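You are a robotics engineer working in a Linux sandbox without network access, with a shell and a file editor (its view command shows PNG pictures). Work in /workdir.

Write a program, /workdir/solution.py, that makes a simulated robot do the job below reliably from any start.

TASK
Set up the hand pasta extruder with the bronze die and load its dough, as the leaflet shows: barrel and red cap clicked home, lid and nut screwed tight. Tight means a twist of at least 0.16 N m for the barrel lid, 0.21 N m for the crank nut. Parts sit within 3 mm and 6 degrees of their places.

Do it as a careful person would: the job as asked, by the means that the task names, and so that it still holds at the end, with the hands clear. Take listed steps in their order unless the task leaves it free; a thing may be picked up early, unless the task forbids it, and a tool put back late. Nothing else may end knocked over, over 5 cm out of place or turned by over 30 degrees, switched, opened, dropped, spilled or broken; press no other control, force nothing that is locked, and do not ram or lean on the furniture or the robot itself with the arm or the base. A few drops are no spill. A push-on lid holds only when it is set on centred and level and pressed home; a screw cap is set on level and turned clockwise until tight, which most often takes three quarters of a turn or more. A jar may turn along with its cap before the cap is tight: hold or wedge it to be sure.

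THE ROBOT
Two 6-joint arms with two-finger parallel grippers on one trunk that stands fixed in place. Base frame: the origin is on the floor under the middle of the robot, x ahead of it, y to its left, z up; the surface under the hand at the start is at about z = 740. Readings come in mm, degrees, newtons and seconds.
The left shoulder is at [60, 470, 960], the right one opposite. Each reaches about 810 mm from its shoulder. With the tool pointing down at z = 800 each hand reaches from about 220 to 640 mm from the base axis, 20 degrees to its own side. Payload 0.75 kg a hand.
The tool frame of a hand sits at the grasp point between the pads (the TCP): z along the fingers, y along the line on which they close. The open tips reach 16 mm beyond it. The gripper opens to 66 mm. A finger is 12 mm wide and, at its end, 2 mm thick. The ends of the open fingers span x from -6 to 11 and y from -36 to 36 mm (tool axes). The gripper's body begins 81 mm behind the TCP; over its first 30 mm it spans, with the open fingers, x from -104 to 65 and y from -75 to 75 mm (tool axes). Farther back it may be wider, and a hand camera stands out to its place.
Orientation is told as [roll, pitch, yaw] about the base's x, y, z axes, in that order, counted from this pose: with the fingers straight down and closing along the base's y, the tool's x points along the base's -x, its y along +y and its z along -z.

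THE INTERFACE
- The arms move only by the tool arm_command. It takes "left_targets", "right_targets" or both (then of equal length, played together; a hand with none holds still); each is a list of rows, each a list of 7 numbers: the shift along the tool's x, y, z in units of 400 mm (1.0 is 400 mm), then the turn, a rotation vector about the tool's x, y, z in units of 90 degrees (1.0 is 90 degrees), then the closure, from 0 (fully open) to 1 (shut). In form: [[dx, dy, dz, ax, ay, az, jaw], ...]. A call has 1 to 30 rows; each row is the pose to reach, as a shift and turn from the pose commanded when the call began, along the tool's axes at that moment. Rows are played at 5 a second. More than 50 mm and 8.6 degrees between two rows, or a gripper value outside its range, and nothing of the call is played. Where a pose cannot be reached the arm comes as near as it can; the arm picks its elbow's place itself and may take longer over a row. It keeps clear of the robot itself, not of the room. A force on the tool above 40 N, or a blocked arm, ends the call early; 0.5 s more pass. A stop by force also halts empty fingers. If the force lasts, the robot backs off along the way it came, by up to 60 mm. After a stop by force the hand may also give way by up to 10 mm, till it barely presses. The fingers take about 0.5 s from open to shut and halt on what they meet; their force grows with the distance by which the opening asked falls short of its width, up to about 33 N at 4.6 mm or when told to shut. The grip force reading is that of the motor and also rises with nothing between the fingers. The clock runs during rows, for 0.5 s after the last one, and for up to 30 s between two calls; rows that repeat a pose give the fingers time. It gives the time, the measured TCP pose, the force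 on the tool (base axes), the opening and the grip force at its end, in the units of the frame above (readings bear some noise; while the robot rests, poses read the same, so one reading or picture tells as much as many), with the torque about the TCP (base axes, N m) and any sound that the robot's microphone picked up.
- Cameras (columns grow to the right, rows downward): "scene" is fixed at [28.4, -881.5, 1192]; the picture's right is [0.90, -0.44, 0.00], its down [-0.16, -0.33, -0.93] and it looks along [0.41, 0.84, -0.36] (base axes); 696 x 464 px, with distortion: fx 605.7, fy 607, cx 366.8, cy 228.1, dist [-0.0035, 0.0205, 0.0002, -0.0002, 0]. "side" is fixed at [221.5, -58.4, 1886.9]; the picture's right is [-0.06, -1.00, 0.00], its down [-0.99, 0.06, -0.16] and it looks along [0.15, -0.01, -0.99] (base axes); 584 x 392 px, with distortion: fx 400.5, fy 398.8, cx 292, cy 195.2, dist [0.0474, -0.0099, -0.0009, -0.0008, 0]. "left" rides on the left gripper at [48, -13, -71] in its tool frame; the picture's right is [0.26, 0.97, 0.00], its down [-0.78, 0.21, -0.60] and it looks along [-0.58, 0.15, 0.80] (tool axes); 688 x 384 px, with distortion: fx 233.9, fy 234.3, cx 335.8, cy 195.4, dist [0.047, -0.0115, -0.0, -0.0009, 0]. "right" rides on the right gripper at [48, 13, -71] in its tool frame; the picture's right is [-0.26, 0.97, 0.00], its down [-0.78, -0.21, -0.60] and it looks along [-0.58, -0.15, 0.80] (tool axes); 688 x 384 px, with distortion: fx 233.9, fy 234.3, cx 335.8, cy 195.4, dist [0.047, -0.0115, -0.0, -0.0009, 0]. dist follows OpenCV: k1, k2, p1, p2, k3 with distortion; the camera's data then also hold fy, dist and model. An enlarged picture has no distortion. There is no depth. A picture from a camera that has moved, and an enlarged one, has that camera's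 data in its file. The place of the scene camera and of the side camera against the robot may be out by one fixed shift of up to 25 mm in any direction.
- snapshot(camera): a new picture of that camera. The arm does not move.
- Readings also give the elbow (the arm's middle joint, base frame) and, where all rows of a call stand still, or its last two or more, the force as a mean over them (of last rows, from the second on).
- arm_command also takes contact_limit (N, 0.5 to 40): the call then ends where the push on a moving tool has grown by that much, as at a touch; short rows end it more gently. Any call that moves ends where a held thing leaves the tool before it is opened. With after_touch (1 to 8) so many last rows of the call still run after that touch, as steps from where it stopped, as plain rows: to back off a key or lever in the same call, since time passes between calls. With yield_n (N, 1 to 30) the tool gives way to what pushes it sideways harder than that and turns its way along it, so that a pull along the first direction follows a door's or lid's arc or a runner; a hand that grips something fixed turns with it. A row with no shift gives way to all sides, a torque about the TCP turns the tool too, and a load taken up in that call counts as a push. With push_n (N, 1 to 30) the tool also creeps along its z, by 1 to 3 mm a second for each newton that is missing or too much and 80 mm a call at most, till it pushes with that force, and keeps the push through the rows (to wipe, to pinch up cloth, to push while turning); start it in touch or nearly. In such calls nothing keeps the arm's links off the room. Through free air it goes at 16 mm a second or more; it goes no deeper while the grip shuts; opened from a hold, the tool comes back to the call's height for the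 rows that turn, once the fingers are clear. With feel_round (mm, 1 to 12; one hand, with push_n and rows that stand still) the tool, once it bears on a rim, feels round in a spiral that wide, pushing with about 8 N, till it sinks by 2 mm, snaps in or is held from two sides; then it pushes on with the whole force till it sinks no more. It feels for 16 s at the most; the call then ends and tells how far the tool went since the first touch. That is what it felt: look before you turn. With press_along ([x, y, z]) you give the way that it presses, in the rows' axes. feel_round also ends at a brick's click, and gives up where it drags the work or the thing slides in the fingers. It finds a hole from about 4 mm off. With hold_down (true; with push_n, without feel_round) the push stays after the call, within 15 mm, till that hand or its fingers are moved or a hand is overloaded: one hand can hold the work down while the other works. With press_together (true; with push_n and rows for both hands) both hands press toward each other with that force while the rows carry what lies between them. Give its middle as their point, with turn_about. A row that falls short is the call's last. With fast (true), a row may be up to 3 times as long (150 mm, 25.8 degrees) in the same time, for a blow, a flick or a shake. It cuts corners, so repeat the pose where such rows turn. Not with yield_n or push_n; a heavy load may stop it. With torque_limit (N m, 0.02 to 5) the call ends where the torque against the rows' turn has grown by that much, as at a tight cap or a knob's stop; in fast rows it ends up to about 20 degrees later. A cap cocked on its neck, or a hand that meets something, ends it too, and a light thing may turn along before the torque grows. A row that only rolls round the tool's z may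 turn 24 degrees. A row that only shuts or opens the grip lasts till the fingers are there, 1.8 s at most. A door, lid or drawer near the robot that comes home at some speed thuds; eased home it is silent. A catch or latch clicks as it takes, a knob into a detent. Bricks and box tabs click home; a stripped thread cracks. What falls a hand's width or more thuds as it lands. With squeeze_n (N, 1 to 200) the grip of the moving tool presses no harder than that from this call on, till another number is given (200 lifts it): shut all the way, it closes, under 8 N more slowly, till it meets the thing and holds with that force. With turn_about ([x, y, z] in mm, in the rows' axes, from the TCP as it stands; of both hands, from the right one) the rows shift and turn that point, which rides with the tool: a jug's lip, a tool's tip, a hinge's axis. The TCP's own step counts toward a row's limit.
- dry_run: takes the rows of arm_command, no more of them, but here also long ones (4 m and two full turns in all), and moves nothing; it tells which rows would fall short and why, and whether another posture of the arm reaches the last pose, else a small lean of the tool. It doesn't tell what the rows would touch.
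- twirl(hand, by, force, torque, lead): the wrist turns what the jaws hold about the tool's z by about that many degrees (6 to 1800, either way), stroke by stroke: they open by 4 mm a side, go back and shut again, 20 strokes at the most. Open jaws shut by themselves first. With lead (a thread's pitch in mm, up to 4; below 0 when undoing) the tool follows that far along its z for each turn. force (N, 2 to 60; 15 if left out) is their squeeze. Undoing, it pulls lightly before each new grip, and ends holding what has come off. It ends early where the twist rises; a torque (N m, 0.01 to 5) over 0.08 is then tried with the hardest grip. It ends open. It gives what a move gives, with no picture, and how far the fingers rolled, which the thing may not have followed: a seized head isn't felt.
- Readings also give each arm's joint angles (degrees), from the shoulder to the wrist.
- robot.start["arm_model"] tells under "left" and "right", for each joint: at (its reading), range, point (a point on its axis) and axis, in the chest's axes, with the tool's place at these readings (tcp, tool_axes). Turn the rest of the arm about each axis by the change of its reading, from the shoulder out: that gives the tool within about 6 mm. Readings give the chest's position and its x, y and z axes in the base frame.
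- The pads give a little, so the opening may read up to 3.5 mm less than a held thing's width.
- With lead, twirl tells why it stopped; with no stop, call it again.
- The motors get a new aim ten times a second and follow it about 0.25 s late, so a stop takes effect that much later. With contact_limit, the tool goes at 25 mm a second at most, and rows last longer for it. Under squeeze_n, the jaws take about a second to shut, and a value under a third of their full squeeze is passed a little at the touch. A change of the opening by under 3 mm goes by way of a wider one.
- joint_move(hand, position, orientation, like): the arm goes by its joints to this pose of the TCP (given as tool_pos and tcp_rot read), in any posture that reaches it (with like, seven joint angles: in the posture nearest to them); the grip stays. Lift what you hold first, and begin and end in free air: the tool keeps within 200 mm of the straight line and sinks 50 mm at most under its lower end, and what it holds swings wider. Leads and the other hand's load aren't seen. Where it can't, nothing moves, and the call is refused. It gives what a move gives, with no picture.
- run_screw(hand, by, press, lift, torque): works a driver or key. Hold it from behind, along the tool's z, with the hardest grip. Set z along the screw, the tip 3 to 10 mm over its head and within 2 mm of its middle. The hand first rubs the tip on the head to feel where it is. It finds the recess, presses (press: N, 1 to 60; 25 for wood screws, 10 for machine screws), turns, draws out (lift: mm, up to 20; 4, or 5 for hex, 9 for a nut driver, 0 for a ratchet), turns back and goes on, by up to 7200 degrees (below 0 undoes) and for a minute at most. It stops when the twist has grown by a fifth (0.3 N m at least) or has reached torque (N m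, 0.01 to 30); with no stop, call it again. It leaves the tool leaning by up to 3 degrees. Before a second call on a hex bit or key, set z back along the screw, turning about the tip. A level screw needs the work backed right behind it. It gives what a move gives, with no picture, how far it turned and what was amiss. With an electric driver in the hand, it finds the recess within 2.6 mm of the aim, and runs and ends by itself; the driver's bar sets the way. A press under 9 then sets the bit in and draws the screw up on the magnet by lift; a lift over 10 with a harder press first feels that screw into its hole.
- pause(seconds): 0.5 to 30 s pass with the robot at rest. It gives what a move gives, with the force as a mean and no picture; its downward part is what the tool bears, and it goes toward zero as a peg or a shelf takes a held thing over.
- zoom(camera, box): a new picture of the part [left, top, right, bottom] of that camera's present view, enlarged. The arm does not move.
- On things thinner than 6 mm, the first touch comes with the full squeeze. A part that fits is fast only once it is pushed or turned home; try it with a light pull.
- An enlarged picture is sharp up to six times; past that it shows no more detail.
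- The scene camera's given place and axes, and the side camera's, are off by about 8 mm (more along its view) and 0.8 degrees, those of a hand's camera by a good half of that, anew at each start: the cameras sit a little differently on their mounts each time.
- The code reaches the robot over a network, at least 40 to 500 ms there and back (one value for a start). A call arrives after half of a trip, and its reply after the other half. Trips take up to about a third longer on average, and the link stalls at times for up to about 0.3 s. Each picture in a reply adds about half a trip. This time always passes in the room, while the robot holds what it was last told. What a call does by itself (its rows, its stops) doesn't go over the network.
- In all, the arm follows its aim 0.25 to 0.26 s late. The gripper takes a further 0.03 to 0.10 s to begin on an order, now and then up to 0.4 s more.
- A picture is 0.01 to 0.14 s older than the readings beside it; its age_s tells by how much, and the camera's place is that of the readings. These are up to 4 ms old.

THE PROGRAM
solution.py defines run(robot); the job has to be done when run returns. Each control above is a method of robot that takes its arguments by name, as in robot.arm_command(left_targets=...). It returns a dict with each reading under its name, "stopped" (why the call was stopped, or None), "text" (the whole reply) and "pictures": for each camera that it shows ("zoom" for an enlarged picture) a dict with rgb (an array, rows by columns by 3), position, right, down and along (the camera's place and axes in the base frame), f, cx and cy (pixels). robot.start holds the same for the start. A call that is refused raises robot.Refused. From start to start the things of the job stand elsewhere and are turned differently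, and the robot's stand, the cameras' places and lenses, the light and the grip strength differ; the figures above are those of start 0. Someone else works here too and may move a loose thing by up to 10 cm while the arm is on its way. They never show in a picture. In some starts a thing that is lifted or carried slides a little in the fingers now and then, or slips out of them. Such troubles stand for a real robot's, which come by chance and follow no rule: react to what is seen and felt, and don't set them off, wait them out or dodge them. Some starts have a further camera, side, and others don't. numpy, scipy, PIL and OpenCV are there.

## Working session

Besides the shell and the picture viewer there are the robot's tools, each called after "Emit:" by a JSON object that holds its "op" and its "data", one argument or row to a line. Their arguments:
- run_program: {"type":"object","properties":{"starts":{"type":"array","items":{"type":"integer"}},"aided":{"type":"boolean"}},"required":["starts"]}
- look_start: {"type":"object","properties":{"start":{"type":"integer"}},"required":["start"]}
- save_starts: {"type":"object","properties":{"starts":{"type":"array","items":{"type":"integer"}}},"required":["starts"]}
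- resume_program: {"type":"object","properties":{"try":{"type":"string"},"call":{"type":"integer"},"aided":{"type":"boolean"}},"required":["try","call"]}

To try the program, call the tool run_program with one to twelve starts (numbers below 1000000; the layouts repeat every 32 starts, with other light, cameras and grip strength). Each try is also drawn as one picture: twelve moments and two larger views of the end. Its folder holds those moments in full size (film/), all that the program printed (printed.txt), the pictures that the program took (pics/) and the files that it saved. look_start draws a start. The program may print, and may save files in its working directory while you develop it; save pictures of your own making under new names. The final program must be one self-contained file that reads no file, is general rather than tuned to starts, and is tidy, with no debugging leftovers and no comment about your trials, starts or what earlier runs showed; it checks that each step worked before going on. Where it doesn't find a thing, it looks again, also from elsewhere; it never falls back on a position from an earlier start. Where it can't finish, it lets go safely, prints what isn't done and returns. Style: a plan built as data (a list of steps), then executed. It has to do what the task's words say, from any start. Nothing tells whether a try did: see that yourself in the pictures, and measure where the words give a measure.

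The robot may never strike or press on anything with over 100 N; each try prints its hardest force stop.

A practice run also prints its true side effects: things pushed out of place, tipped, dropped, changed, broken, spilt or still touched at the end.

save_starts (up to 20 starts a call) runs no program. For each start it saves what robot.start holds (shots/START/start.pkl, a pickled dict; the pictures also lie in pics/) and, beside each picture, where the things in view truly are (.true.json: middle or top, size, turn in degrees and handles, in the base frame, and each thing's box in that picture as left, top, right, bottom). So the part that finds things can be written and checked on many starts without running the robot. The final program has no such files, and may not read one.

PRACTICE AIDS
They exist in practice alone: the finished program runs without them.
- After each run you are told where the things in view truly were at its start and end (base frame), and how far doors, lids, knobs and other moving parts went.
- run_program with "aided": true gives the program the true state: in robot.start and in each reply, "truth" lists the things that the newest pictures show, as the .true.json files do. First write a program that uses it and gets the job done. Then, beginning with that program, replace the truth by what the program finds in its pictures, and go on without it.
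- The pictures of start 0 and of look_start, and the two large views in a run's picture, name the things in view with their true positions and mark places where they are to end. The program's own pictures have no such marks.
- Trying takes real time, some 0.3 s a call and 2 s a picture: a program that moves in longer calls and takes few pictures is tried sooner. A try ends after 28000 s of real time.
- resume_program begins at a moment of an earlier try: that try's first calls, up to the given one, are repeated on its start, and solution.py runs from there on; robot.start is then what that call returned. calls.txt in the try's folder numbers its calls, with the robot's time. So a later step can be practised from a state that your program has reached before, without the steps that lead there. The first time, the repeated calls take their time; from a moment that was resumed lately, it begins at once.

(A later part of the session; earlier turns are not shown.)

```bash
cd /workdir; cat src/60_hand.py; cat src/40_linkage.py
```

```text
# ---------------------------------------------------------------- a hand

def finger_section(z):
    """The x and y ranges of the finger that lies on the +y side of shut jaws."""
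    t = (16 - z) / 56
    return (-4 - 16 * t, 8 + 16 * t), (0.3 + 2.2 * t, 2.2 + 19.8 * t)


FINGERS = [Shape(Hull([(x, side * y, z) for z in (16, -70) for x, y in itertools.product(*finger_section(z))], 3))
           for side in (1, -1)]
FINGER_SPHERES = np.array([(x, np.mean(ys), z, 0.55 * np.ptp(ys))
                           for z in (15, 12, 8, 3, -3, -10, -19, -30, -44, -62) for xs, ys in [finger_section(z)]
                           for x in np.linspace(xs[0] + 0.45 * np.ptp(ys), xs[1] - 0.45 * np.ptp(ys), 3)])
PALM = Spheres([(x, y, -98, 24) for x in (-9, 9) for y in (-58, -29, 0, 29, 58)],
               [(x, y, -85, 15) for x in (34, 54) for y in (-13, 13)],
               [(x, 0, z, 32) for x in (-45, -80) for z in (-116, -135)],
               [(0, 0, z, 46) for z in (-135, -165, -200)])
FOREARM = Spheres([(0, 0, z, 48) for z in range(0, 300, 40)])
UPPER_ARM = Spheres([(0, 0, z, 70) for z in (150, 220, 290)])
TRUNK = [Body(Shape(Hull(list(itertools.product((0, 162), (-580, 580), (785, 835))), 200)), np.eye(4)),
         *[Body(Spheres([(60, y, z, 78) for z in (880, 920, 960)]), np.eye(4)) for y in (-470, 470)]]
WIDE_BERTH = 22.0    # kept from where a missing part last was, and from the robot's body, near which it halts a move
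LOAD_BERTH = 14.0    # by this much a carried part is taken to be larger, as it may slide in the fingers
DOWN = np.array([0, 0, -1.0, 0, 0, 0])


def paced(count):
    """Fractions of a way that take about so many rows, with a soft start and end."""
    rows = np.arange(int(count) + 3) + 1.0
    speeds = np.minimum(np.minimum(rows, rows[::-1]), 3)
    return np.cumsum(speeds) / speeds.sum()


def route(ends, stops, clear, scale):
    """A way between two ends in few clear legs, or None. A tree of ways grows from each end until they meet."""
    trees = [[[end]] for end in ends]
    for stop in stops:
        for tree in trees:
            nearest = sorted(tree, key=lambda way: norm((way[-1] - stop) * scale))[:2]
            tree += itertools.islice((way + [stop] for way in nearest if clear(way[-1], stop)), 1)
        if all(tree[-1][-1] is stop for tree in trees):
            way, rest = [ends[0]], trees[0][-1][1:] + trees[1][-1][-2::-1]
            while rest:
                k = next(k for k in reversed(range(len(rest))) if k == 0 or clear(way[-1], rest[k]))
                way, rest = way + [rest[k]], rest[k + 1:]
            return way
    return None


class Hand:
    """One arm with its gripper and camera. Paths are arrays of joint readings; poses are true ones."""

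    GIVE = np.array([1.33, 0.216, 0.252, 0.735, 1.55, 5.5])    # degrees for each N m
    SWEEP = np.array([1, 1, 0.7, 0.35, 0.35, 0.2])            # how much room a turn of each joint takes

    def __init__(self, cell, side):
        self.cell, self.side = cell, side
        self.linkage = Linkage(cell.robot.start, side)
        self.lens = cell.robot.start["pictures"][side]
        self.frame = np.array(self.lens["rgb"].shape[1::-1], float)
        self.tool = Body(PALM, np.eye(4), name=side + " hand")
        self.limbs = [Body(shape, np.eye(4), name=side + " arm") for shape in (UPPER_ARM, FOREARM)]
        self.fingers = [Body(shape, np.eye(4), self.tool, side + " finger") for shape in FINGERS]
        self.camera = Body(None, np.eye(4), self.tool)
        self.bodies = [self.tool, *self.limbs, *self.fingers]
        self.held, self.grip, self.aim, self.jaw, self.tried = None, None, None, 0.0, []
        self.trim, self.trim_doubt = np.zeros((6, 3)), np.zeros((6, 3, 3)) + np.diag([0.02, 0.003, 0.05])
        self.read(cell.robot.start)

    @property
    def other(self):
        return next(hand for hand in self.cell.hands if hand is not self)

    def read(self, reply):
        self.reply = {key[len(self.side) + 1:]: value for key, value in reply.items() if key.startswith(self.side)}
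        self.joints = self.linkage.solve(inv(self.linkage.shoulder) @ read_pose(reply, self.side))
        self.width = self.reply["gripper_width"]
        self.update()

    def ghost(self, pose):
        """The bodies that the arm would fill with its tool at another pose."""
        links = self.linkage.links(np.nan_to_num(self.linkage.joints(pose)))
        return [Body(FOREARM, links[2]), Body(PALM, pose), *[Body(f.shape, pose @ f.local) for f in self.fingers]]

    def update(self):
        links = self.linkage.links(self.joints)
        self.limbs[0].pose, self.limbs[1].pose, self.tool.pose = links[1], links[2], links[5]
        self.camera.local = self.linkage.mount()
        self.fingers[0].local, self.fingers[1].local = shift(y=self.width / 2), shift(y=-self.width / 2)

    # ---- moving

    def sync(self):
        """Gives the arm a known aim at which it rests where it is; rows count from that aim."""
        self.aim = self.joints - self.linkage.sag(self.joints)[0] - self.trim[:, 0]
        pose = self.linkage.shoulder @ self.linkage.frames(self.aim)[-1]
        angles = Rotation.from_matrix(pose[:3, :3] @ DOWNWARD).as_euler("xyz", degrees=True)
        self.cell.call("joint_move", hand=self.side, position=pose[:3, 3].tolist(), orientation=angles.tolist(),
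                       like=self.reply["joint angles"])

    def send(self, aims, **options):
        if self.aim is None:
            self.sync()
        for k in range(0, len(aims), 30):
            steps = inv(self.linkage.frames(self.aim)[-1]) @ self.linkage.frames(aims[k:k + 30])[-1]
            spins = Rotation.from_matrix(steps[:, :3, :3]).as_rotvec(degrees=True)
            rows = np.c_[steps[:, :3, 3] / 400, spins / 90, np.full(len(steps), self.jaw)]
            reply = self.cell.call("arm_command", **{self.side + "_targets": rows.tolist()}, **options)
            if reply["stopped"]:
                self.sync()
                raise Stopped(reply["stopped"])
            self.aim = aims[k:k + 30][-1]

    def follow(self, path, wrench=None, **options):
        """Follows a path, leading each joint by its friction. A wrench (N, N m) is exerted on the way."""
        path = np.array(path)
        ways, last = [np.zeros(6)], self.joints
        for row in path:
            moves = np.abs(row - last) > 0.02
            ways.append(np.where(moves, np.sign(row - last), ways[-1]))
            last = np.where(moves, row, last)
        hang, stick = np.linspace(self.linkage.sag(path[0]), self.linkage.sag(path[-1]), len(path)).transpose(1, 0, 2)
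        rests = path - hang * (1 + self.trim[:, 2]) - self.trim[:, 0]
        aims = rests + ways[1:] * (stick + self.trim[:, 1])
        aims = np.vstack([aims, aims[-1], aims[-1]])
        if wrench is not None:
            levers = self.linkage.jacobian(path[-1], carry(self.linkage.tool(path[-1]), self.tip))
            ramp = middles(norm(wrench), 4.0)
            shares = np.r_[ramp, np.ones(len(aims)), ramp[::-2]]
            aims = np.pad(aims, ((len(ramp), len(ramp[::2])), (0, 0)), "edge")
            aims += np.outer(shares, (wrench * np.repeat([np.degrees(0.001), 1], 3)) @ levers * self.GIVE)
        q0 = self.joints  #dev
        self.send(np.vstack([aims, rests[-1]]), **options)
        record('moves', (self.side, q0, path[-6:], len(path), ways[-1], aims[-1], rests[-1], self.joints, self.held and self.held.name, wrench, self.trim.copy(), sys._getframe(2).f_code.co_name, sys._getframe(3).f_code.co_name))  #dev
        return ways[-1]

    def learn(self, misses, ways):
        """Corrects each joint's rest, friction and sag by where a free move ended."""
        effects = np.c_[np.ones(6), -ways, self.linkage.sag(self.joints)[0]]
        for miss, effect, trim, doubt in zip(misses, effects, self.trim, self.trim_doubt):
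            if effect[1]:
                gain = doubt @ effect / (effect @ doubt @ effect + 0.04)
                trim += gain * np.clip(miss, -0.5, 0.5)
                doubt -= np.outer(gain, effect @ doubt)

    @property
    def tip(self):
        """The point that has to be exact, in the tool's frame: a held part's foot, or the fingertips."""
        return self.held.local[:3, 3] if self.held else np.array([0, 0, 9.0])

    @property
    def softness(self):
        """The matrix that tells by how many mm the fingertips yield to a force in N."""
        levers = self.linkage.jacobian(self.joints, carry(self.tool.pose, self.tip))[:3]
        return levers * self.GIVE @ levers.T * np.degrees(0.001)

    def trace(self, poses, rows, wrench=None, **options):
        """Moves the tool through closely spaced poses in so many rows, but slower where a joint has to hurry."""
        path = self.linkage.joints(poses)
        steps = np.abs(np.diff(path, axis=0)).max(1)
        if self.linkage.slack(path)[1:].min() < self.least_slack or not steps.max() < 30:
            raise Trouble(f"the {self.side} arm does not reach")
        times = np.r_[0, np.cumsum(np.maximum(steps / 9, (rows + 0.01) / len(steps)))]
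        when = times[-1] * paced(times[-1])
        self.follow(np.array([np.interp(when, times, joint) for joint in path.T]).T, wrench, **options)

    def glide(self, goal, pace=12.0, wrench=None, via=()):
        """Goes straight to a pose, or by way of others, by `pace` mm a row."""
        poses, rows = [self.tool.pose], 0
        for end in (*via, goal):
            step = gap(poses[-1], end)
            length = max(norm(step[:3]) / pace, norm(step[3:]) / 5)
            poses += [nudged(poses[-1], step * share) for share in np.linspace(0, 1, int(5 * length) + 4)[1:]]
            rows += length
        self.trace(np.array(poses), rows, wrench)

    def travel(self, goal):
        """Goes to a posture by a way that is clear."""
        path = []
        for start, end in itertools.pairwise(self.way_to(goal)):
            poses = self.linkage.tool(np.linspace(start, end, 9))
            steps = np.array([gap(a, b) for a, b in itertools.pairwise(poses)])
            rows = 8 * max(norm(steps[:, :3], axis=1).max() / 36, norm(steps[:, 3:], axis=1).max() / 7)
            path += list(start + np.outer(paced(max(rows, np.abs(end - start).max() / 9)), end - start))
        ways = self.follow(path)
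        if not self.held:
            self.learn(self.joints - goal, ways)
        if np.abs(self.joints - goal).max() > 2.5:
            self.sync()
            raise Trouble(f"the {self.side} arm fell short")

    def rise(self):
        """Lifts a hand that is near the table."""
        lift = min(TABLE + 200 - self.tool.pose[2, 3], 160) / 8
        posture = self.joints + np.array([0, -1, 0.1, 0, 0.6, 0]) * lift
        if lift > 3 and self.room([posture])[0] > 15:
            self.travel(posture)

    def open(self, width=66.0):
        if self.jaw != 1 - width / 66:
            self.jaw = 1 - width / 66
            self.wait(3)

    def engage(self, grip):
        """Readies the fingers for a grip."""
        self.grip = grip
        self.open(grip.opening)

    def shut(self, squeeze):
        self.jaw = 1.0
        self.wait(5, squeeze_n=squeeze)

    def wait(self, rows, **options):
        if self.aim is None:
            self.sync()
        self.send(np.tile(self.aim, (rows, 1)), **options)

    # ---- keeping clear

    @property
    def least_slack(self):
        """The slack under which a posture is out of reach. The present one never is."""
        return min(-3, self.linkage.slack(self.joints) - 1)

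    def room(self, path, things=None, width=None, floor=None):
        """For each posture, how near the arm and its load come to the things (30 mm at most).

        With a width, the hand is taken to be empty and that far open.
        """
        return self.gaps(path, things, width, floor).min(1)

    def gaps(self, path, things=None, width=None, floor=None):
        """Like `room`, but with a column for each piece of the arm or its load against each thing or the floor."""
        links = self.linkage.links(np.nan_to_num(path))
        finger = FINGER_SPHERES + [0, (width or self.width) / 2, 0, 0]
        tool = [PALM.rows, finger, finger * [1, -1, 1, 1]]
        if self.held and not width:
            tool.append(np.insert(carry(self.held.local, self.held.kind.probes), 3, LOAD_BERTH, 1))
        if things is None:
            things, floor = self.cell.but(self.held) + self.other.bodies, self.cell.floor
        places, sizes = np.array([thing.middle for thing in things]), np.array([t.shape.radius for t in things])
        berths = [0 if isinstance(thing, Part) and thing not in self.cell.missing else WIDE_BERTH for thing in things]
        gaps = np.full((len(tool) + 1, len(things) + 1, len(path)), 30.0)
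        for link, rows, columns in zip([links[2]] + [links[5]] * len(tool), [FOREARM.rows] + tool, gaps):
            group = Spheres(rows)
            centres = carry(link, group.centres)
            columns[-1] = (centres[..., 2] - group.radii).min(1) - (floor or 0)
            near = cdist(carry(link, [group.middle])[:, 0], places) < sizes + berths + group.radius + 30
            for thing, berth, which, column in zip(things, berths, near.T, columns):
                if which.any():
                    away = thing.shape.distance(carry(inv(thing.pose), centres[which].reshape(-1, 3))) - berth
                    column[which] = (away.reshape(which.sum(), -1) - group.radii).min(1)
        return np.where(self.linkage.slack(path) < self.least_slack, -99, np.minimum(np.vstack(gaps), 30)).T

    def way_to(self, goal, margin=15.0):
        """Postures from here to the goal between which the arm keeps clear, less so only near ends that are tight.

        If that can be done, a load is kept level and over the table, and nothing is grazed that the ends don't graze.
        """
        if self.linkage.slack(goal) < -3:
            raise Trouble(f"the {self.side} arm does not reach")
        ends = np.array([self.joints, goal])
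        gaps, tools = self.gaps(ends), self.linkage.tool(ends)
        ups, nearest = tools[:, 2, :3], min(*tools[:, 0, 3] - 25, 330)

        def steady(poses):
            sway = cdist(poses[:, 2, :3], ups).sum(1).max() - norm(ups[1] - ups[0])
            return sway < 0.9 and poses[:, 0, 3].min() > nearest

        def clear(a, b):
            path = np.linspace(a, b, int(norm((b - a) * self.SWEEP) / 1.2) + 3)
            need = np.minimum((tight + 0.7 * cdist(path * self.SWEEP, ends * self.SWEEP)[..., None]).min(1), margin)
            return (not level or steady(self.linkage.tool(path))) and all(
                (self.gaps(path[k::4]) >= need[k::4]).all() for k in (2, 0, 1, 3) if k < len(path))

        for careful, count, spread in ((True, 100, 1.3), (True, 600, 2.0), (False, 600, 2.0)):
            level = careful and self.held
            tight = np.minimum(gaps, np.clip(gaps.min(1, keepdims=True), 0 if careful else -LOAD_BERTH, margin)) - 1
            if clear(*ends):
                return ends
            stops = self.detours(ends, count, spread, ups if level else None)
            stops = stops[(self.room(stops) > margin) & (self.linkage.slack(stops) > 0)]
            way = route(ends, stops[cdist(stops * self.SWEEP, ends * self.SWEEP).sum(1).argsort()], clear, self.SWEEP)
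            if way:
                return way
        raise Trouble(f"no clear way for the {self.side} arm")

    def detours(self, ends, count, spread, ups):
        """Random postures round the straight way between two ends, at which the tool's directions `ups` point up."""
        random = self.cell.random
        steps = random.uniform([-20, -35, -25, -15, -20, -20], [20, 3, 35, 15, 12, 20], (count, 6))
        steps[:, 4] -= steps[:, 1] + steps[:, 2]
        shares = np.clip(random.uniform(-0.2, 1.2, (count, 1)), 0, 1)
        postures = ends[0] + shares * (ends[1] - ends[0]) + steps * random.uniform(0.1, spread, (count, 1))
        if ups is None:
            return postures
        poses = zip(self.linkage.tool(postures), ups[0] + shares * (ups[1] - ups[0]))
        return self.linkage.joints(np.array([pose @ aligning(up, pose[2, :3]) for pose, up in poses]))

    def strain(self, path, margin=12):
        """How awkward postures are, counted from a margin of slack on; infinite where out of reach."""
        slack = self.linkage.slack(path)
        cost = (np.maximum(margin - slack, 0) / 8) ** 2 + (path[..., 3] / 130) ** 2 + (path[..., 5] / 200) ** 2
        return np.where(slack > 0, cost, np.inf)

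    # ---- looking

    def pixels(self, points):
        """Where points of the camera's frame lie in its own, distorted picture."""
        flat = np.clip(points[:, :2] / np.maximum(points[:, 2:], 10), -1.6, 1.6)
        spread = (flat ** 2).sum(1, keepdims=True)
        flat = flat * (1 + self.lens["dist"][0] * spread + self.lens["dist"][1] * spread ** 2)
        return [self.lens["cx"], self.lens["cy"]] + self.lens["f"] * flat

    def zoom(self, points=None, border=6.0):
        """A view that just takes in the points with a border in mm; without points, all that the camera sees."""
        low, high = np.zeros(2), self.frame
        if points is not None:
            local, border = carry(inv(self.camera.pose), points), np.array([border, border, 0])
            low, high = np.clip([self.pixels(local - border).min(0), self.pixels(local + border).max(0)], low, high)
            half = np.maximum(high - low, self.frame / 6) / 2
            middle = np.clip((low + high) / 2, half, self.frame - half)
            low, high = middle - half, middle + half
        frame = np.clip([low, high], 0, self.frame).round(1).ravel().tolist()
        picture = self.cell.robot.zoom(camera=self.side, box=frame)["pictures"]["zoom"]
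        robot = [Body(body.shape, body.pose) for body in self.fingers + self.other.bodies]
        return View(picture, Body(None, self.camera.pose), robot + self.cell.things)

    def unseen(self, points, tool, ignore):
        """The share of the points that the camera would not see with the tool at a given pose."""
        points, camera = points[::len(points) // 60 + 1], tool @ self.camera.local
        screens = [thing for thing in self.cell.things + self.other.bodies if thing not in ignore]
        screens += [Body(finger.shape, tool @ finger.local) for finger in self.fingers]
        pixels = self.pixels(carry(inv(camera), points))
        return (((pixels < 12) | (pixels > self.frame - 12)).any(1) | screened(points, camera[:3, 3], screens)).mean()

    def vantage(self, points, distance, slope, across=None, unlike=(), ignore=(), avoid=()):
        """A clear posture from which the camera sees the points, at about this distance and downward slope.

        A view at right angles to the direction `across` is preferred, and a posture `unlike` the given ones.
        """
        heading, tilt, roll, ahead, aside, scale = self.cell.random.uniform(
            [-180, -45, -1, 10, -10, 0.85], [180, 80, 1, 38, 10, 2.2], (8000, 6)).T
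        poses = pointing((0, 0, 0), heading, tilt, roll * (45 if slope < 65 else 170))
        sights = (poses @ turn("y", -ahead) @ turn("x", aside))[:, :3, 2]
        eyes = (points.min(0) + points.max(0)) / 2 - sights * distance * scale[:, None]
        poses[:, :3, 3] = eyes - (poses @ self.camera.local)[:, :3, 3]
        postures = self.linkage.joints(poses)
        costs = self.strain(postures) + ((np.degrees(np.arcsin(-sights[:, 2])) - slope) / 15) ** 2 + 2 * scale
        costs[np.minimum(poses[:, 2, 3], eyes[:, 2]) < self.cell.floor + 40] = np.inf
        postures = np.nan_to_num(postures)
        costs += np.abs(postures - self.joints).max(1) / 90
        if across is not None:
            costs += 4 * (sights @ unit(across)) ** 2
        if len(unlike):
            costs += 200 / (cdist(postures, unlike).min(1) + 10)
        best = np.argsort(costs)[:min(300, np.isfinite(costs).sum())]
        things = self.cell.but() + self.other.bodies + list(avoid)
        best = best[self.room(postures[best], things, floor=self.cell.floor) > 15][:60] if len(best) else best
        if not len(best):
            raise Trouble(f"no place to look from for the {self.side} hand")
        choice, least = None, np.inf
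        for k in best:
            if costs[k] < least:
                cost = costs[k] + 12 * self.unseen(points, poses[k], ignore)
                choice, least = (k, cost) if cost < least else (choice, least)
        return postures[choice]


class Cell:
    """The robot and all that is known about the things in front of it."""

    def __init__(self, robot):
        self.robot, self.things, self.missing, self.views, self.heard = robot, [], [], [], ""
        self.floor = TABLE + 210    # the hands stay above the tallest part until all parts are found
        self.random = np.random.default_rng(0)
        self.hands = [Hand(self, "left"), Hand(self, "right")]

    def __getitem__(self, name):
        return next((thing for thing in self.things + self.missing if thing.name == name), None)

    def note(self, part, found=True):
        """Lists a part as one whose place is known, or as missing."""
        self.things[:] = [thing for thing in self.things if thing is not part] + [part] * found
        self.missing[:] = [thing for thing in self.missing if thing is not part] + [part] * (not found)

    @property
    def built(self):
        """The stand and all that has been fitted to it."""
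        return [thing for thing in self.things if self["stand"] in thing.chain()]

    def loose_parts(self, near):
        """The other parts of the extruder that still lie about, the nearest to a part first."""
        parts = [thing for thing in self.things if thing.kind.grips and not thing.rides and thing.name != near.name]
        return sorted(parts, key=lambda part: norm(part.middle - near.middle) - part.shape.radius)

    def but(self, *left_out):
        """All that is in the way, apart from the arms and the given things."""
        return [thing for thing in self.things + self.missing if thing not in left_out] + TRUNK

    def call(self, name, **arguments):
        try:
            reply = getattr(self.robot, name)(**arguments)
        except self.robot.Refused as refusal:
            raise Trouble(f"the robot refused a move ({refusal})") from None
        for hand in self.hands:
            hand.read(reply)
        self.heard += "".join(line for line in reply["text"].splitlines() if line.startswith("heard"))
        return reply
# ---------------------------------------------------------------- an arm's linkage

DOWNWARD = np.diag([-1.0, 1.0, -1.0])


def read_pose(reply, side):
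    pose = shift(*reply[side + "_tool_pos"])
    pose[:3, :3] = Rotation.from_euler("xyz", reply[side + "_tcp_rot"], degrees=True).as_matrix() @ DOWNWARD
    return pose


def picture_pose(picture):
    pose = shift(*picture["position"])
    pose[:3, :3] = Rotation.from_matrix(np.c_[picture["right"], picture["down"], picture["along"]]).as_matrix()
    return pose


def pointing(place, heading, tilt, roll=0.0):
    """A tool pose whose fingers point down, raised by `tilt` toward `heading`."""
    return shift(*place) @ turn("z", heading) @ turn("y", 180 - np.asarray(tilt)) @ turn("z", roll)


class Linkage:
    """One arm's joints as the robot believes them to be, and the errors found by calibration.

    `errors` holds the steps by which the shoulder and the camera's mount are off, then the joints' zeros.
    """

    DOUBT = np.array([40, 40, 4, 0.8, 0.8, 6, 5, 5, 6, 0.3, 0.3, 0.3, 0.01, 0.6, 0.6, 2.5, 2.5, 4])

    def __init__(self, start, side):
        model = start["arm_model"][side]
        moving = [0, 1, 3, 4, 5, 6]
        points, axes = np.array(model["point"])[moving], np.array(model["axis"])[moving]
        upper, fore, hand = points[2] - points[1], points[4] - points[2], model["tcp"] - points[4]
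        self.shoulder = shift(*(points[1] + np.round(start["chest position"])))
        self.lengths = norm([upper, fore, hand], axis=1)
        self.bend = np.degrees(np.arccos(unit(upper) @ unit(fore)))
        self.bend = model["at"][3] - self.bend
        self.signs = np.sign([axes[0, 2], 1, 1, axes[3] @ fore, 1, axes[5] @ hand])
        self.limits = np.array(model["range"])[moving].T
        self.drawn_mount = inv(read_pose(start, side)) @ picture_pose(start["pictures"][side])
        self.errors, self.doubt, self.sightings = np.zeros(18), self.DOUBT.copy(), []

    def frames(self, joints):
        """The six links' frames, seen from the shoulder; the last is the tool's."""
        q = np.moveaxis(np.asarray(joints, float), -1, 0)
        upper, fore, hand = self.lengths
        frames = [turn("z", q[0])]
        frames.append(frames[-1] @ turn("y", q[1] + self.bend))
        frames.append(frames[-1] @ shift(z=upper) @ turn("y", q[2] - self.bend))
        frames.append(frames[-1] @ shift(z=fore) @ turn("z", q[3]))
        frames.append(frames[-1] @ turn("y", q[4]))
        frames.append(frames[-1] @ turn("z", q[5]) @ shift(z=hand))
        return frames

    def solve(self, pose):
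        """The joint angles for tool poses seen from the shoulder; NaN where out of reach."""
        upper, fore, hand = self.lengths
        wrist = pose[..., :3, 3] - hand * pose[..., :3, 2]
        span = norm(wrist, axis=-1)
        span = np.where((span < upper + fore) & (span > 50), span, np.nan)
        rise = np.arccos((upper ** 2 + span ** 2 - fore ** 2) / (2 * upper * span))
        lift = np.degrees(np.arccos(wrist[..., 2] / span) - rise)
        fold = 180 - np.degrees(np.arccos((upper ** 2 + fore ** 2 - span ** 2) / (2 * upper * fore)))
        rest = turn("y", -lift - fold) @ turn("z", -bearing(wrist)) @ pose
        return np.stack([bearing(wrist), lift - self.bend, fold + self.bend, bearing(rest[..., :, 2]), lean(rest),
                         bearing(rest[..., 2, :2] * [-1, 1])], -1)

    def base(self, errors=None):
        return nudged(self.shoulder, (self.errors if errors is None else errors)[:6])

    def mount(self, errors=None):
        return nudged(self.drawn_mount, (self.errors if errors is None else errors)[6:12])

    def tool(self, joints, errors=None):
        """Where the tool truly is at these readings of the joints."""
        errors = self.errors if errors is None else errors
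        return self.base(errors) @ self.frames(joints + errors[12:])[-1]

    def joints(self, pose):
        """The readings of the joints at which the tool truly has this pose."""
        return self.solve(inv(self.base()) @ pose) - self.errors[12:]

    def links(self, joints):
        return [self.base() @ frame for frame in self.frames(joints + self.errors[12:])]

    def jacobian(self, joints, point):
        """How a point that rides with the tool shifts and turns for one degree of each joint."""
        axes, origins = np.array([(link[:3, k], link[:3, 3])
                                  for link, k in zip(self.links(joints), (2, 1, 1, 2, 1, 2))]).transpose(1, 0, 2)
        return np.r_[np.radians(np.cross(axes, point - origins)).T, axes.T]

    def sag(self, joints):
        """How far the joints hang from their aims, and how far their friction lets them stick either way."""
        links = self.links(joints)
        elbow, wrist, palm = links[2][:3, 3], links[3][:3, 3], carry(links[5], (0, 0, -100))
        lever = sum(-share * np.degrees(self.jacobian(joints, mass)[2]) * (np.arange(6) < count) / 1000
                    for share, mass, count in ((0.35, elbow, 2), (0.25, wrist, 3), (0.4, palm, 6)))
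        stick = np.abs(lever) * [0, 1.5, 0, 0, 0, 0] + [0.27, 0.12, 0.28, 0.2, 0.07, 0.3]
        return lever * [0, 3.15, 2.4, 14, 11, 0], stick

    def slack(self, joints):
        """Degrees left before a joint's end, a straight elbow or a straight wrist; below 0 if out of reach."""
        low = np.maximum(self.limits[0] + 4, [-120, -100, self.bend + 14, -170, 8, -175])
        high = self.limits[1] - [4, 0.4, 4, 4, 4, 4]
        return np.nan_to_num(np.minimum(joints - low, high - joints).min(-1), nan=-90)

    def calibrate(self, joints, camera_pose, covariance):
        """Takes in one more measured pose of the camera and fits the errors to all of them."""
        self.sightings.append((joints, camera_pose, inv(np.linalg.cholesky(covariance + loose(0.1, 0.1, 0.02, 0.02)))))
        self.refit()

    def recentre(self, correction):
        """Moves all that was measured by a correction that brings the shoulder near its drawn place."""
        self.sightings = [(joints, correction @ pose, whiten) for joints, pose, whiten in self.sightings]
        self.errors[:6] = gap(self.shoulder, correction @ self.base())
        self.doubt[[0, 1, 5]] = 6, 6, 2.5
        self.refit()

    def remount(self, place):
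        """Takes in a direct measure of the camera's place on the hand."""
        self.drawn_mount[:3, 3], self.errors[6:9], self.doubt[6:9] = place, 0, (0.5, 0.5, 0.7)
        self.refit()

    def refit(self):
        postures, seen, whiten = (np.array(column) for column in zip(*self.sightings))

        def misfit(errors):
            poses = self.tool(postures, errors) @ self.mount(errors)
            spins = Rotation.from_matrix(seen[:, :3, :3] @ poses[:, :3, :3].transpose(0, 2, 1)).as_rotvec(degrees=True)
            return (whiten @ np.c_[(seen - poses)[:, :3, 3], spins][..., None])[..., 0]

        weights = np.ones((len(seen), 1))
        for _ in range(4):
            now = misfit(self.errors)
            slopes = np.array([((misfit(self.errors + 0.001 * step) - now) * weights).ravel() / 0.001
                               for step in np.eye(18)]).T
            self.errors = self.errors - np.linalg.solve(
                slopes.T @ slopes + np.diag(self.doubt ** -2),
                slopes.T @ (now * weights).ravel() + self.errors / self.doubt ** 2)
            weights = 1 / np.sqrt(1 + (misfit(self.errors) ** 2).sum(1, keepdims=True) / 40)
```

View /workdir/runs/054_start100/film.png

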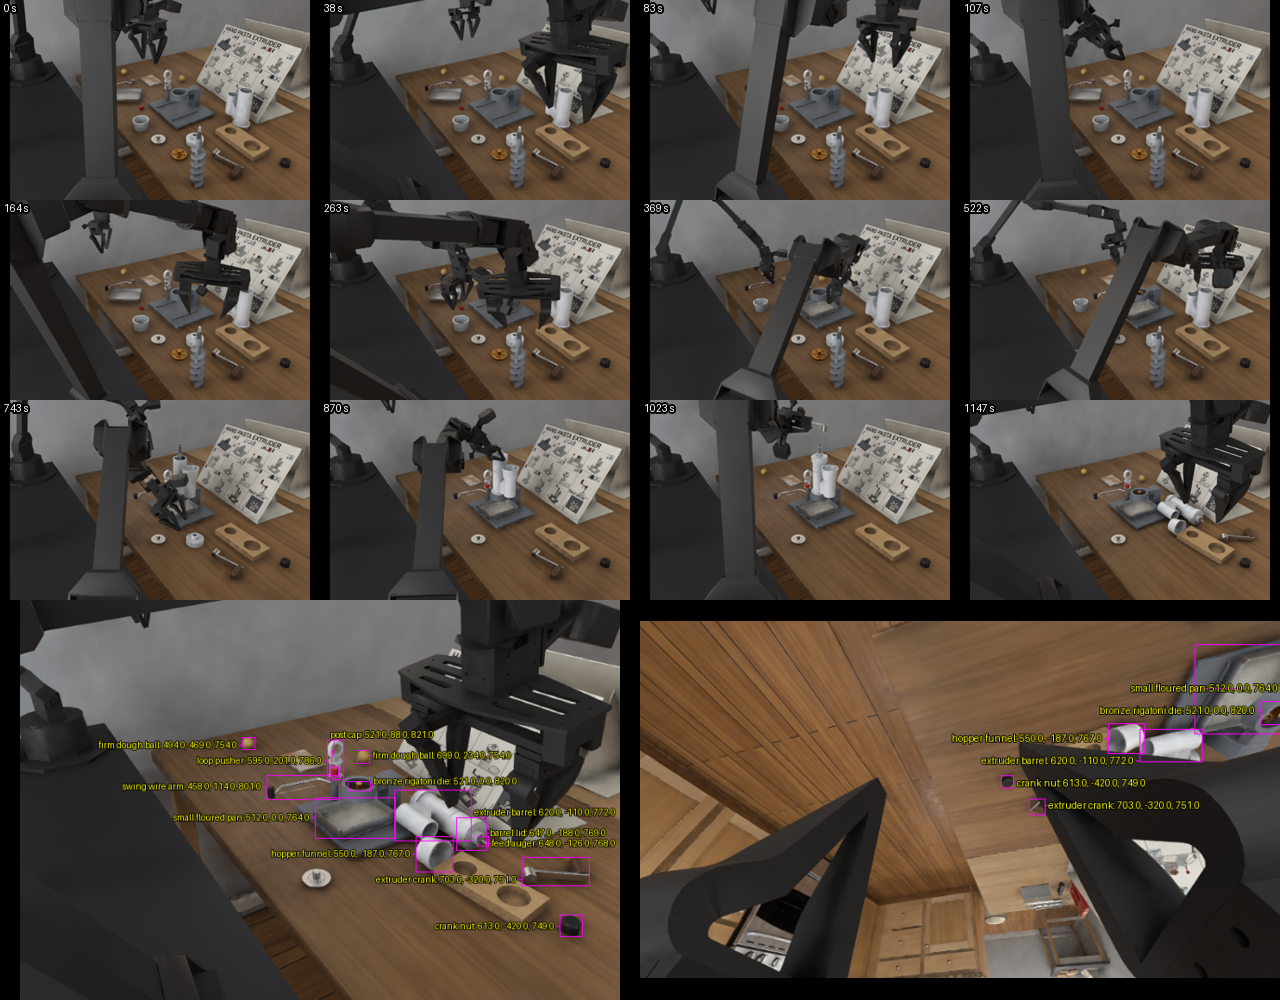

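```bash
cd /workdir; tail -75 runs/054_start100/calls.txt | cut -c1-150; ls runs/054_start100/pics | tail -60 | grep png | tr '\n' ' '
```

```text
398 948.2 s arm_command
399 954.8 s arm_command
400 956.1 s arm_command
401 962.7 s arm_command
402 963.5 s arm_command
403 963.6 s zoom
404 965.6 s arm_command
405 968.6 s arm_command
406 970.0 s arm_command
407 973.0 s arm_command
408 973.1 s zoom
409 975.4 s arm_command
410 977.4 s arm_command
411 979.2 s arm_command
412 981.0 s arm_command
413 982.7 s arm_command
414 984.5 s arm_command
415 986.3 s arm_command
416 988.1 s arm_command
417 989.9 s arm_command
418 991.7 s arm_command
419 993.1 s arm_command
420 996.1 s arm_command
421 999.3 s arm_command
422 999.3 s zoom
423 1005.6 s arm_command
424 1005.7 s zoom
425 1007.5 s arm_command
426 1010.9 s arm_command
427 1012.7 s arm_command
428 1015.8 s arm_command
429 1015.8 s zoom
430 1023.0 s arm_command
431 1025.6 s arm_command
432 1030.3 s arm_command
433 1030.4 s zoom
434 1032.7 s arm_command
435 1032.8 s zoom
436 1032.9 s zoom
437 1033.0 s zoom
438 1037.4 s arm_command
439 1037.4 s zoom
440 1037.5 s zoom
441 1037.7 s zoom
442 1042.6 s arm_command
443 1042.7 s zoom
444 1042.8 s zoom
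445 1042.9 s zoom
446 1046.5 s arm_command
447 1050.2 s arm_command
448 1051.0 s joint_move
449 1053.2 s arm_command
450 1053.2 s zoom
451 1055.0 s arm_command
452 1058.1 s arm_command
453 1059.5 s arm_command
454 1066.0 s arm_command
455 1066.1 s zoom
456 1070.9 s arm_command
457 1071.2 s zoom
458 1074.0 s arm_command
459 1074.1 s zoom
460 1078.8 s arm_command
461 1078.9 s zoom
462 1082.1 s arm_command
463 1082.2 s zoom
464 1096.5 s arm_command
465 1096.6 s zoom
466 1099.8 s arm_command
467 1099.9 s zoom
468 1106.9 s arm_command
469 1108.3 s arm_command
470 1108.4 s zoom
471 1143.0 s arm_command
472 1147.2 s arm_command
420_zoom.png 426_zoom.png 431_zoom.png 436_zoom.png 442_zoom.png 447_zoom.png 453_zoom.png 459_zoom.png 473_zoom.png 475_zoom.png 480_zoom.png 485_zoom.png 487_zoom.png 488_zoom.png 489_zoom.png 491_zoom.png 492_zoom.png 493_zoom.png 495_zoom.png 496_zoom.png 497_zoom.png 502_zoom.png 507_zoom.png 509_zoom.png 511_zoom.png 514_zoom.png 516_zoom.png 518_zoom.png 520_zoom.png 523_zoom.png 
```

```bash
cd /workdir; cat > /tmp/mont.py <<'E'
import sys,cv2,numpy as np,glob
run=sys.argv[1]; ns=sys.argv[3:]; out=sys.argv[2]
ims=[]
for n in ns:
    im=cv2.imread(f'/workdir/runs/{run}/pics/{int(n):03d}_zoom.png')
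    s=min(400/im.shape[1],300/im.shape[0]); im=cv2.resize(im,None,fx=s,fy=s,interpolation=cv2.INTER_AREA)
    c=np.zeros((300,400,3),np.uint8); c[:im.shape[0],:im.shape[1]]=im[:300,:400]
    cv2.putText(c,n,(3,16),0,.6,(0,255,255),2); ims.append(c)
while len(ims)%4: ims.append(np.zeros_like(ims[0]))
cv2.imwrite(out,np.vstack([np.hstack(ims[i:i+4]) for i in range(0,len(ims),4)]))
E
python3 /tmp/mont.py 054_start100 /tmp/m100.png 475 480 485 487 488 489 491 492 493 495 496 497 502 507 509 511
cat src/70_finding.py | head -60; cat runs/054_start100/pics/502_zoom.json; cat runs/054_start100/pics/495_zoom.json
```

```text
# ---------------------------------------------------------------- finding things

OVERLOOKS = [((330, 430, 1070), (-20, 0, 22)), ((500, 310, 1060), (24, 4, -14)), ((300, 140, 1080), (-18, 4, 26))]
PARKING = (290, 500, 1090)
TIP = [*itertools.product((-2.1, 7.8), (33.3, 35.3), [17.3]), *itertools.product((-9.5, 14.9), (34.5, 45.2), [-12.7])]
OPEN_TIPS = [Body(Shape(Hull(np.multiply(TIP, [1, side, 1]), 1)), np.eye(4)) for side in (1, -1)]


def own_side(hand, place):
    return np.multiply(place, [1, 1 if hand.side == "left" else -1, 1])


def park(hand):
    posture = hand.linkage.joints(pointing(own_side(hand, PARKING), 0, 10))
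    if np.abs(posture - hand.joints).max() > 5:
        hand.travel(posture)


def go(hand, pose):
    """Takes the tool to a pose by a clear way; the other arm makes room if it has to."""
    posture = hand.linkage.joints(pose)
    if hand.room([posture], hand.other.bodies)[0] < 30 or norm(pose[:3, 3] - hand.other.tool.middle) < 270:
        park(hand.other)
    try:
        hand.travel(posture)
    except Stopped:
        raise
    except Trouble:
        park(hand.other)
        hand.travel(posture)


def overlook(hand):
    """Wide views of the table from above, each with the posture in which it was taken."""
    park(hand.other)
    hand.open()
    shots = []
    for place, tilts in OVERLOOKS:
        postures = hand.linkage.joints(pointing(own_side(hand, place), 0, tilts))
        for posture in postures[hand.room(postures) > 20]:
            hand.travel(posture)
            shots.append((hand.joints, hand.zoom()))
    return shots


def sight_stand(hand, guess):
    """The stand's pose as this hand sees it, the camera's pose against it, and the covariance of that."""
    stand, known = Part("stand", guess), len(hand.linkage.sightings)
    view = hand.zoom(stand.points, 20 if known > 2 else 50)
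    view.screens = [screen for screen in view.screens if screen.name != "stand"]
    spot = places(stand.kind, np.eye(4), [Palette(view)], stand.middle, 70, 1)[0][1] @ shift(*stand.shape.middle)
    yaws = [bearing(guess[:, 0])] if known else sorted(wrap(bearing(spot[:, 0]) + np.arange(0, 360, 90)), key=abs)
    believed = view.camera.pose
    for dx, dy, yaw in itertools.product((0, -18, 18), (0, -18, 18), yaws):
        stand.pose = shift(dx, dy) @ shift(*spot[:3, 3]) @ turn("z", yaw) @ shift(*-stand.shape.middle)
        view.camera.pose = believed
        fit([(view, stand)], {stand: loose(15, 8, 2, 8)}, (16, 10, 6))
        level = shift(*stand.pose[:2, 3], TABLE) @ turn("z", bearing(stand.pose[:, 0]))
        stand.pose, view.camera.pose = level, level @ inv(stand.pose) @ believed
        spread = fit([(view, stand)], {view.camera: loose(30, 30, 5, 5)}, (5, 3, 1.5, 0.8), 600)[view.camera]
{"position": [518.7, -225.6, 1047.0], "right": [-0.3289, -0.8305, -0.4498], "down": [-0.6721, 0.5403, -0.5063], "along": [0.6634, 0.1358, -0.7358], "f": 496.9, "cx": 169.8, "cy": 243.2, "age_s": 0.046}{"position": [428.9, -52.5, 1082.5], "right": [0.6614, -0.6603, -0.3558], "down": [-0.6268, -0.226, -0.7457], "along": [0.412, 0.7162, -0.5634], "f": 501.8, "cx": 147.4, "cy": 238.1, "age_s": 0.028}
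```

View /tmp/m100.png

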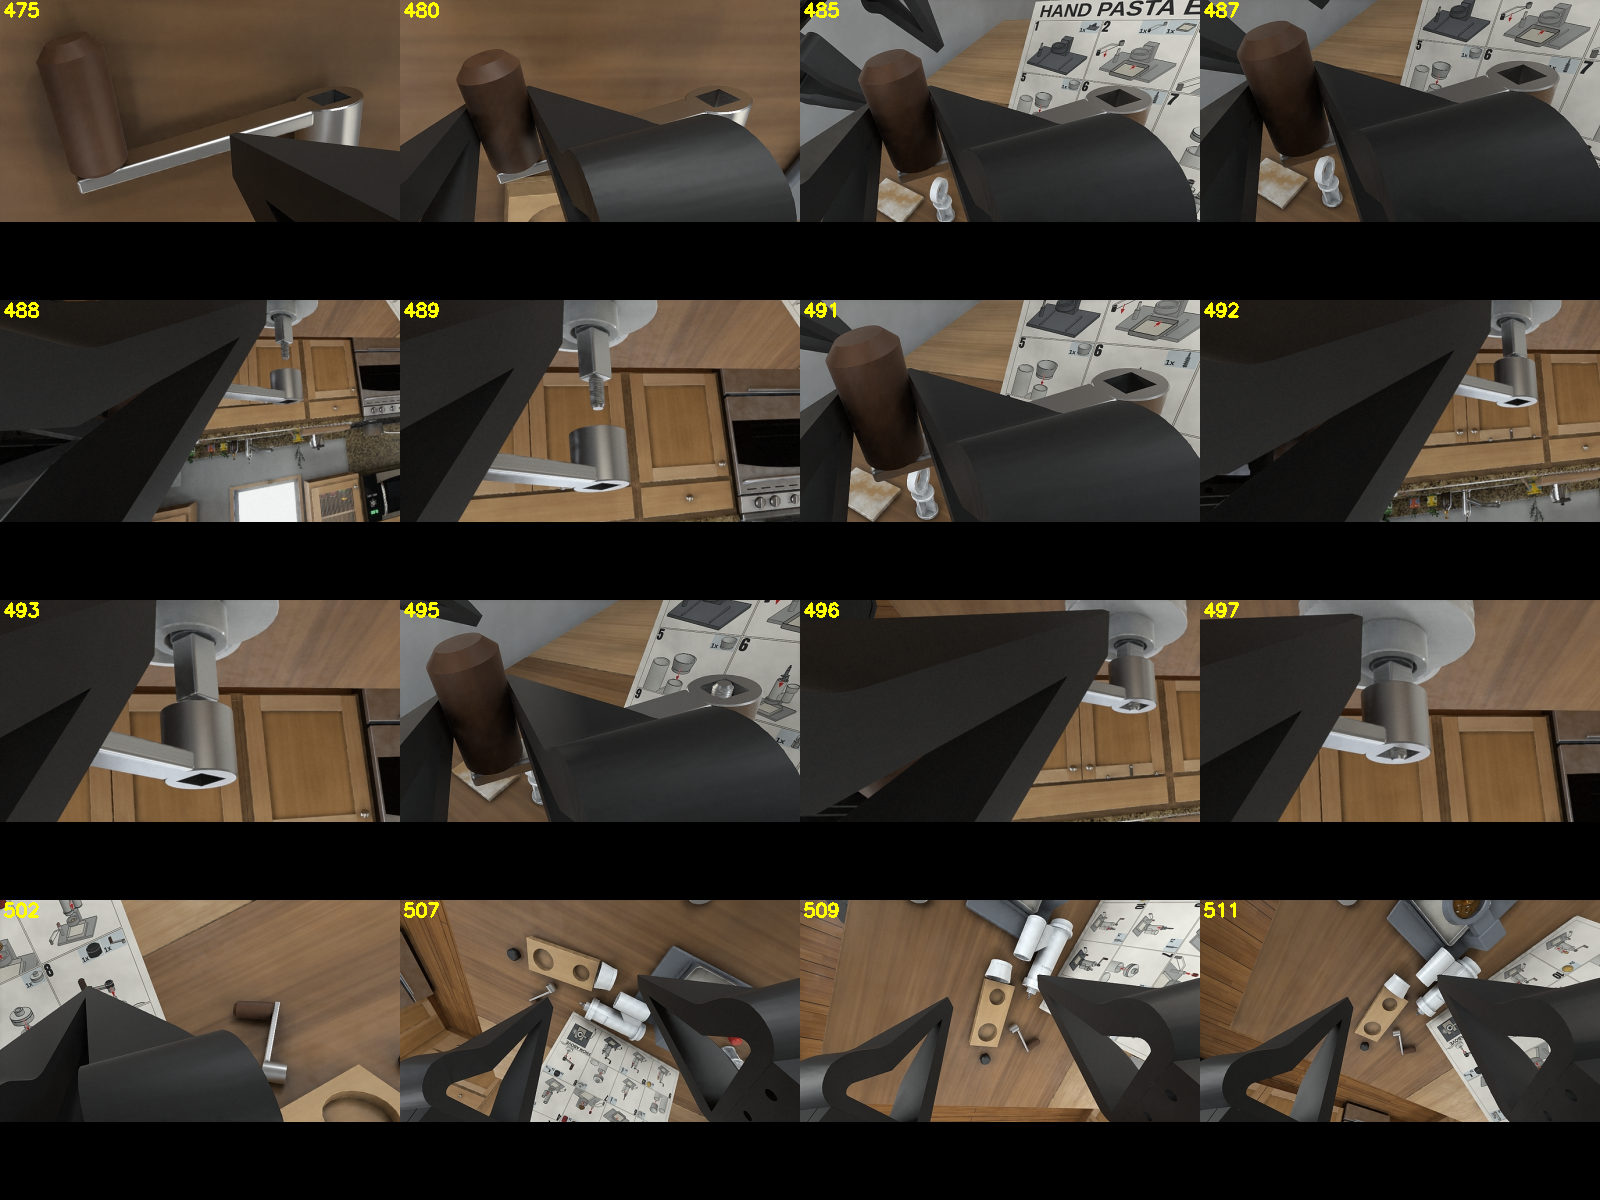

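```bash
cd /workdir; for d in runs/052_* runs/053_*; do echo == $d; awk '/STEP put the crank/{f=1} /STEP set the nut/{f=0} f' $d/log.txt | grep -E "fetch|take|peck|down|VERIFY|TROUBLE|Trouble|mishap" | cut -c1-125 | head -9; done | grep -E "==|fetch|take|VERIFY" | cut -c1-110
```

```text
== runs/052_start20
 481 1143.3 149.6 fetch crank 3.81 
 484 1153.2 150.0 take crank right tilt 60.00 moved [-0.8 -0.3  0.3  0.1  0.3 -0.1]
 515 1210.2 160.5   VERIFY crank [ 0.1 -0.5  1.  -2.9 -3.7 -0.5] 0.52 0.88 
== runs/052_start21
 469 1147.9 150.0 fetch crank 4.49 
 472 1158.3 150.4 take crank right tilt 50.00 moved [ 0.9 -0.1  1.1 -0.3 -0.3 -0.2]
 502 1211.7 160.5   VERIFY crank [ 1.  -0.3  1.4 -2.9 -4.2 -1.5] 0.57 0.92 
== runs/052_start22
 414 1054.0 124.1 fetch crank 4.26 
 416 1061.8 124.6 take crank right tilt 85.00 moved [-1.3 -0.4  1.2 -0.4 -0.  -0.2]
 446 1122.8 134.8   VERIFY crank [ 0.9 -0.3  1.9 -3.2 -3.1  0.4] 0.53 0.89 
== runs/052_start23
 432  984.2 131.3 fetch crank 6.47 
 434  989.8 131.6 take crank right tilt 90.00 moved [ 0.3 -0.5  0.5  0.2  0.2 -0.2]
 464 1041.3 141.2   VERIFY crank [ 0.2  0.6  0.9 -3.2 -3.9  0.1] 0.56 0.88 
== runs/052_start24
 430  990.2 131.7 fetch crank 3.63 
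 432  996.0 132.1 take crank right tilt 80.00 moved [-0.2 -0.8  0.8  0.3  0.6 -0. ]
 463 1055.1 144.1   VERIFY crank [ 1.8  3.5  2.9 -5.6 -2.1  9.6] 1.22 0.88 
 469 1073.8 148.6   VERIFY crank [ 0.8 -0.7  2.9 -3.7 -3.4  3.2] 0.78 0.88 
== runs/052_start25
 398  972.0 120.9 fetch crank 5.75 
 400  978.0 121.3 take crank right tilt 85.00 moved [-0.4 -0.2  1.5  0.1  0.6 -0.2]
 431 1039.4 131.1   VERIFY crank [ 0.4 -0.1  0.8 -4.1 -3.6  0.5] 0.61 0.85 
== runs/052_start26
== runs/052_start27
 459 1036.6 130.6 fetch crank 3.47 
 461 1044.9 131.1 take crank right tilt 55.00 moved [ 0.9 -0.2 -0.3 -0.3 -0.4  0. ]
 491 1094.2 142.2   VERIFY crank [ 0.2 -0.7  0.6 -3.7 -3.1  0.9] 0.53 0.87 
== runs/052_start28
 420  966.8 109.3 fetch crank 3.83 
 422  972.7 109.7 take crank right tilt 80.00 moved [ 0.6 -1.  -2.4  0.6 -0.9 -0.1]
 453 1031.7 120.3   VERIFY crank [ 0.7 -0.9  0.8 -3.6 -4.1 -0.6] 0.61 0.89 
== runs/052_start29
 439 1071.9 154.8 fetch crank 3.77 
 441 1078.9 155.3 take crank right tilt 85.00 moved [-0.1 -0.9 -2.6  0.9  1.5  0.2]
 471 1136.6 165.4   VERIFY crank [ 0.7  2.8  1.5 -4.8 -2.3  2.1] 0.81 0.79 
== runs/053_start30
 519 1329.4 219.2 fetch crank 4.42 
 521 1335.7 219.5 take crank right tilt 85.00 moved [ 0.3  1.6  0.8 -0.1  0.3 -0.3]
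 552 1402.4 230.6   VERIFY crank [ 0.7  0.3  0.6 -2.9 -2.9 -0.2] 0.46 0.88 
== runs/053_start31
 525 1272.9 246.5 fetch crank 2.65 
 528 1283.1 246.9 take crank right tilt 60.00 moved [ 0.7 -0.9 -1.9 -0.7 -2.4 -0.2]
 559 1340.2 256.9   VERIFY crank [ 0.6 -0.3  0.5 -3.3 -3.3 -0.6] 0.51 0.86 
== runs/053_start64
 399 1009.7 182.6 fetch crank 4.91 
 401 1015.8 183.0 take crank right tilt 85.00 moved [-0.9 -0.4  1.2  0.1  0.2 -0. ]
 443 1130.3 206.5 fetch crank 3.01 
 445 1141.0 207.0 take crank right tilt 55.00 moved [ 0.7 -0.6  1.7 -5.9 -2.3  0.3]
== runs/053_start67
 388  931.8 172.0 fetch crank 5.07 
 390  938.9 172.3 take crank right tilt 85.00 moved [ 1.2 -1.1  0.9 -0.1 -0.3  0.1]
 420  991.1 183.4   VERIFY crank [ 0.1 -0.7  1.2 -3.2 -3.6  2.8] 0.52 0.85 
== runs/053_start71
 453 1182.7 167.2 fetch crank 3.09 
 456 1193.7 167.6 take crank right tilt 55.00 moved [-0.6 -1.8 -2.5  1.2 -0.5 -0.1]
 487 1256.3 180.1   VERIFY crank [ 0.4 -0.9  0.7 -2.9 -4.1  0.3] 0.56 0.88 
== runs/053_start74
 416  951.7 169.4 fetch crank 4.60 
 418  960.4 169.9 take crank right tilt 55.00 moved [-0.5 -0.4  0.2 -0.1  0.2 -0.1]
 448 1008.0 182.0   VERIFY crank [ 0.5  0.9  0.9 -3.7 -3.8 -0.5] 0.58 0.89 
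== runs/053_start81
 449 1105.0 198.6 fetch crank 5.03 
 451 1111.0 199.1 take crank right tilt 85.00 moved [-2.2  0.8  2.8 -2.3 -0.2 -1.4]
 482 1173.2 211.2   VERIFY crank [ 0.2 -0.7  0.4 -2.4 -3.5 -0.4] 0.48 0.88 
== runs/053_start90
 521 1401.3 308.7 fetch crank 4.40 
 523 1409.0 309.1 take crank right tilt 85.00 moved [ 0.2 -0.5  1.1 -0.   0.4 -0.3]
 553 1468.8 319.3   VERIFY crank [ 0.2 -0.7  0.4 -2.9 -3.5 -0.8] 0.50 0.87 
== runs/053_start91
 412  976.5 178.7 fetch crank 4.82 
 414  984.3 179.1 take crank right tilt 55.00 moved [ 0.7  0.2  0.2 -0.3 -0.4 -0. ]
 444 1031.8 190.8   VERIFY crank [ 0.6 -0.4  0.6 -3.3 -3.3  0.6] 0.52 0.88 
== runs/053_start93
 414  973.7 207.6 fetch crank 4.29 
 416  980.8 208.1 take crank right tilt 85.00 moved [ 0.7 -0.5 -0.4 -0.3  0.2 -0.3]
 446 1032.5 220.5   VERIFY crank [ 0.2  0.1  0.8 -3.3 -3.6  1.2] 0.54 0.85 
```

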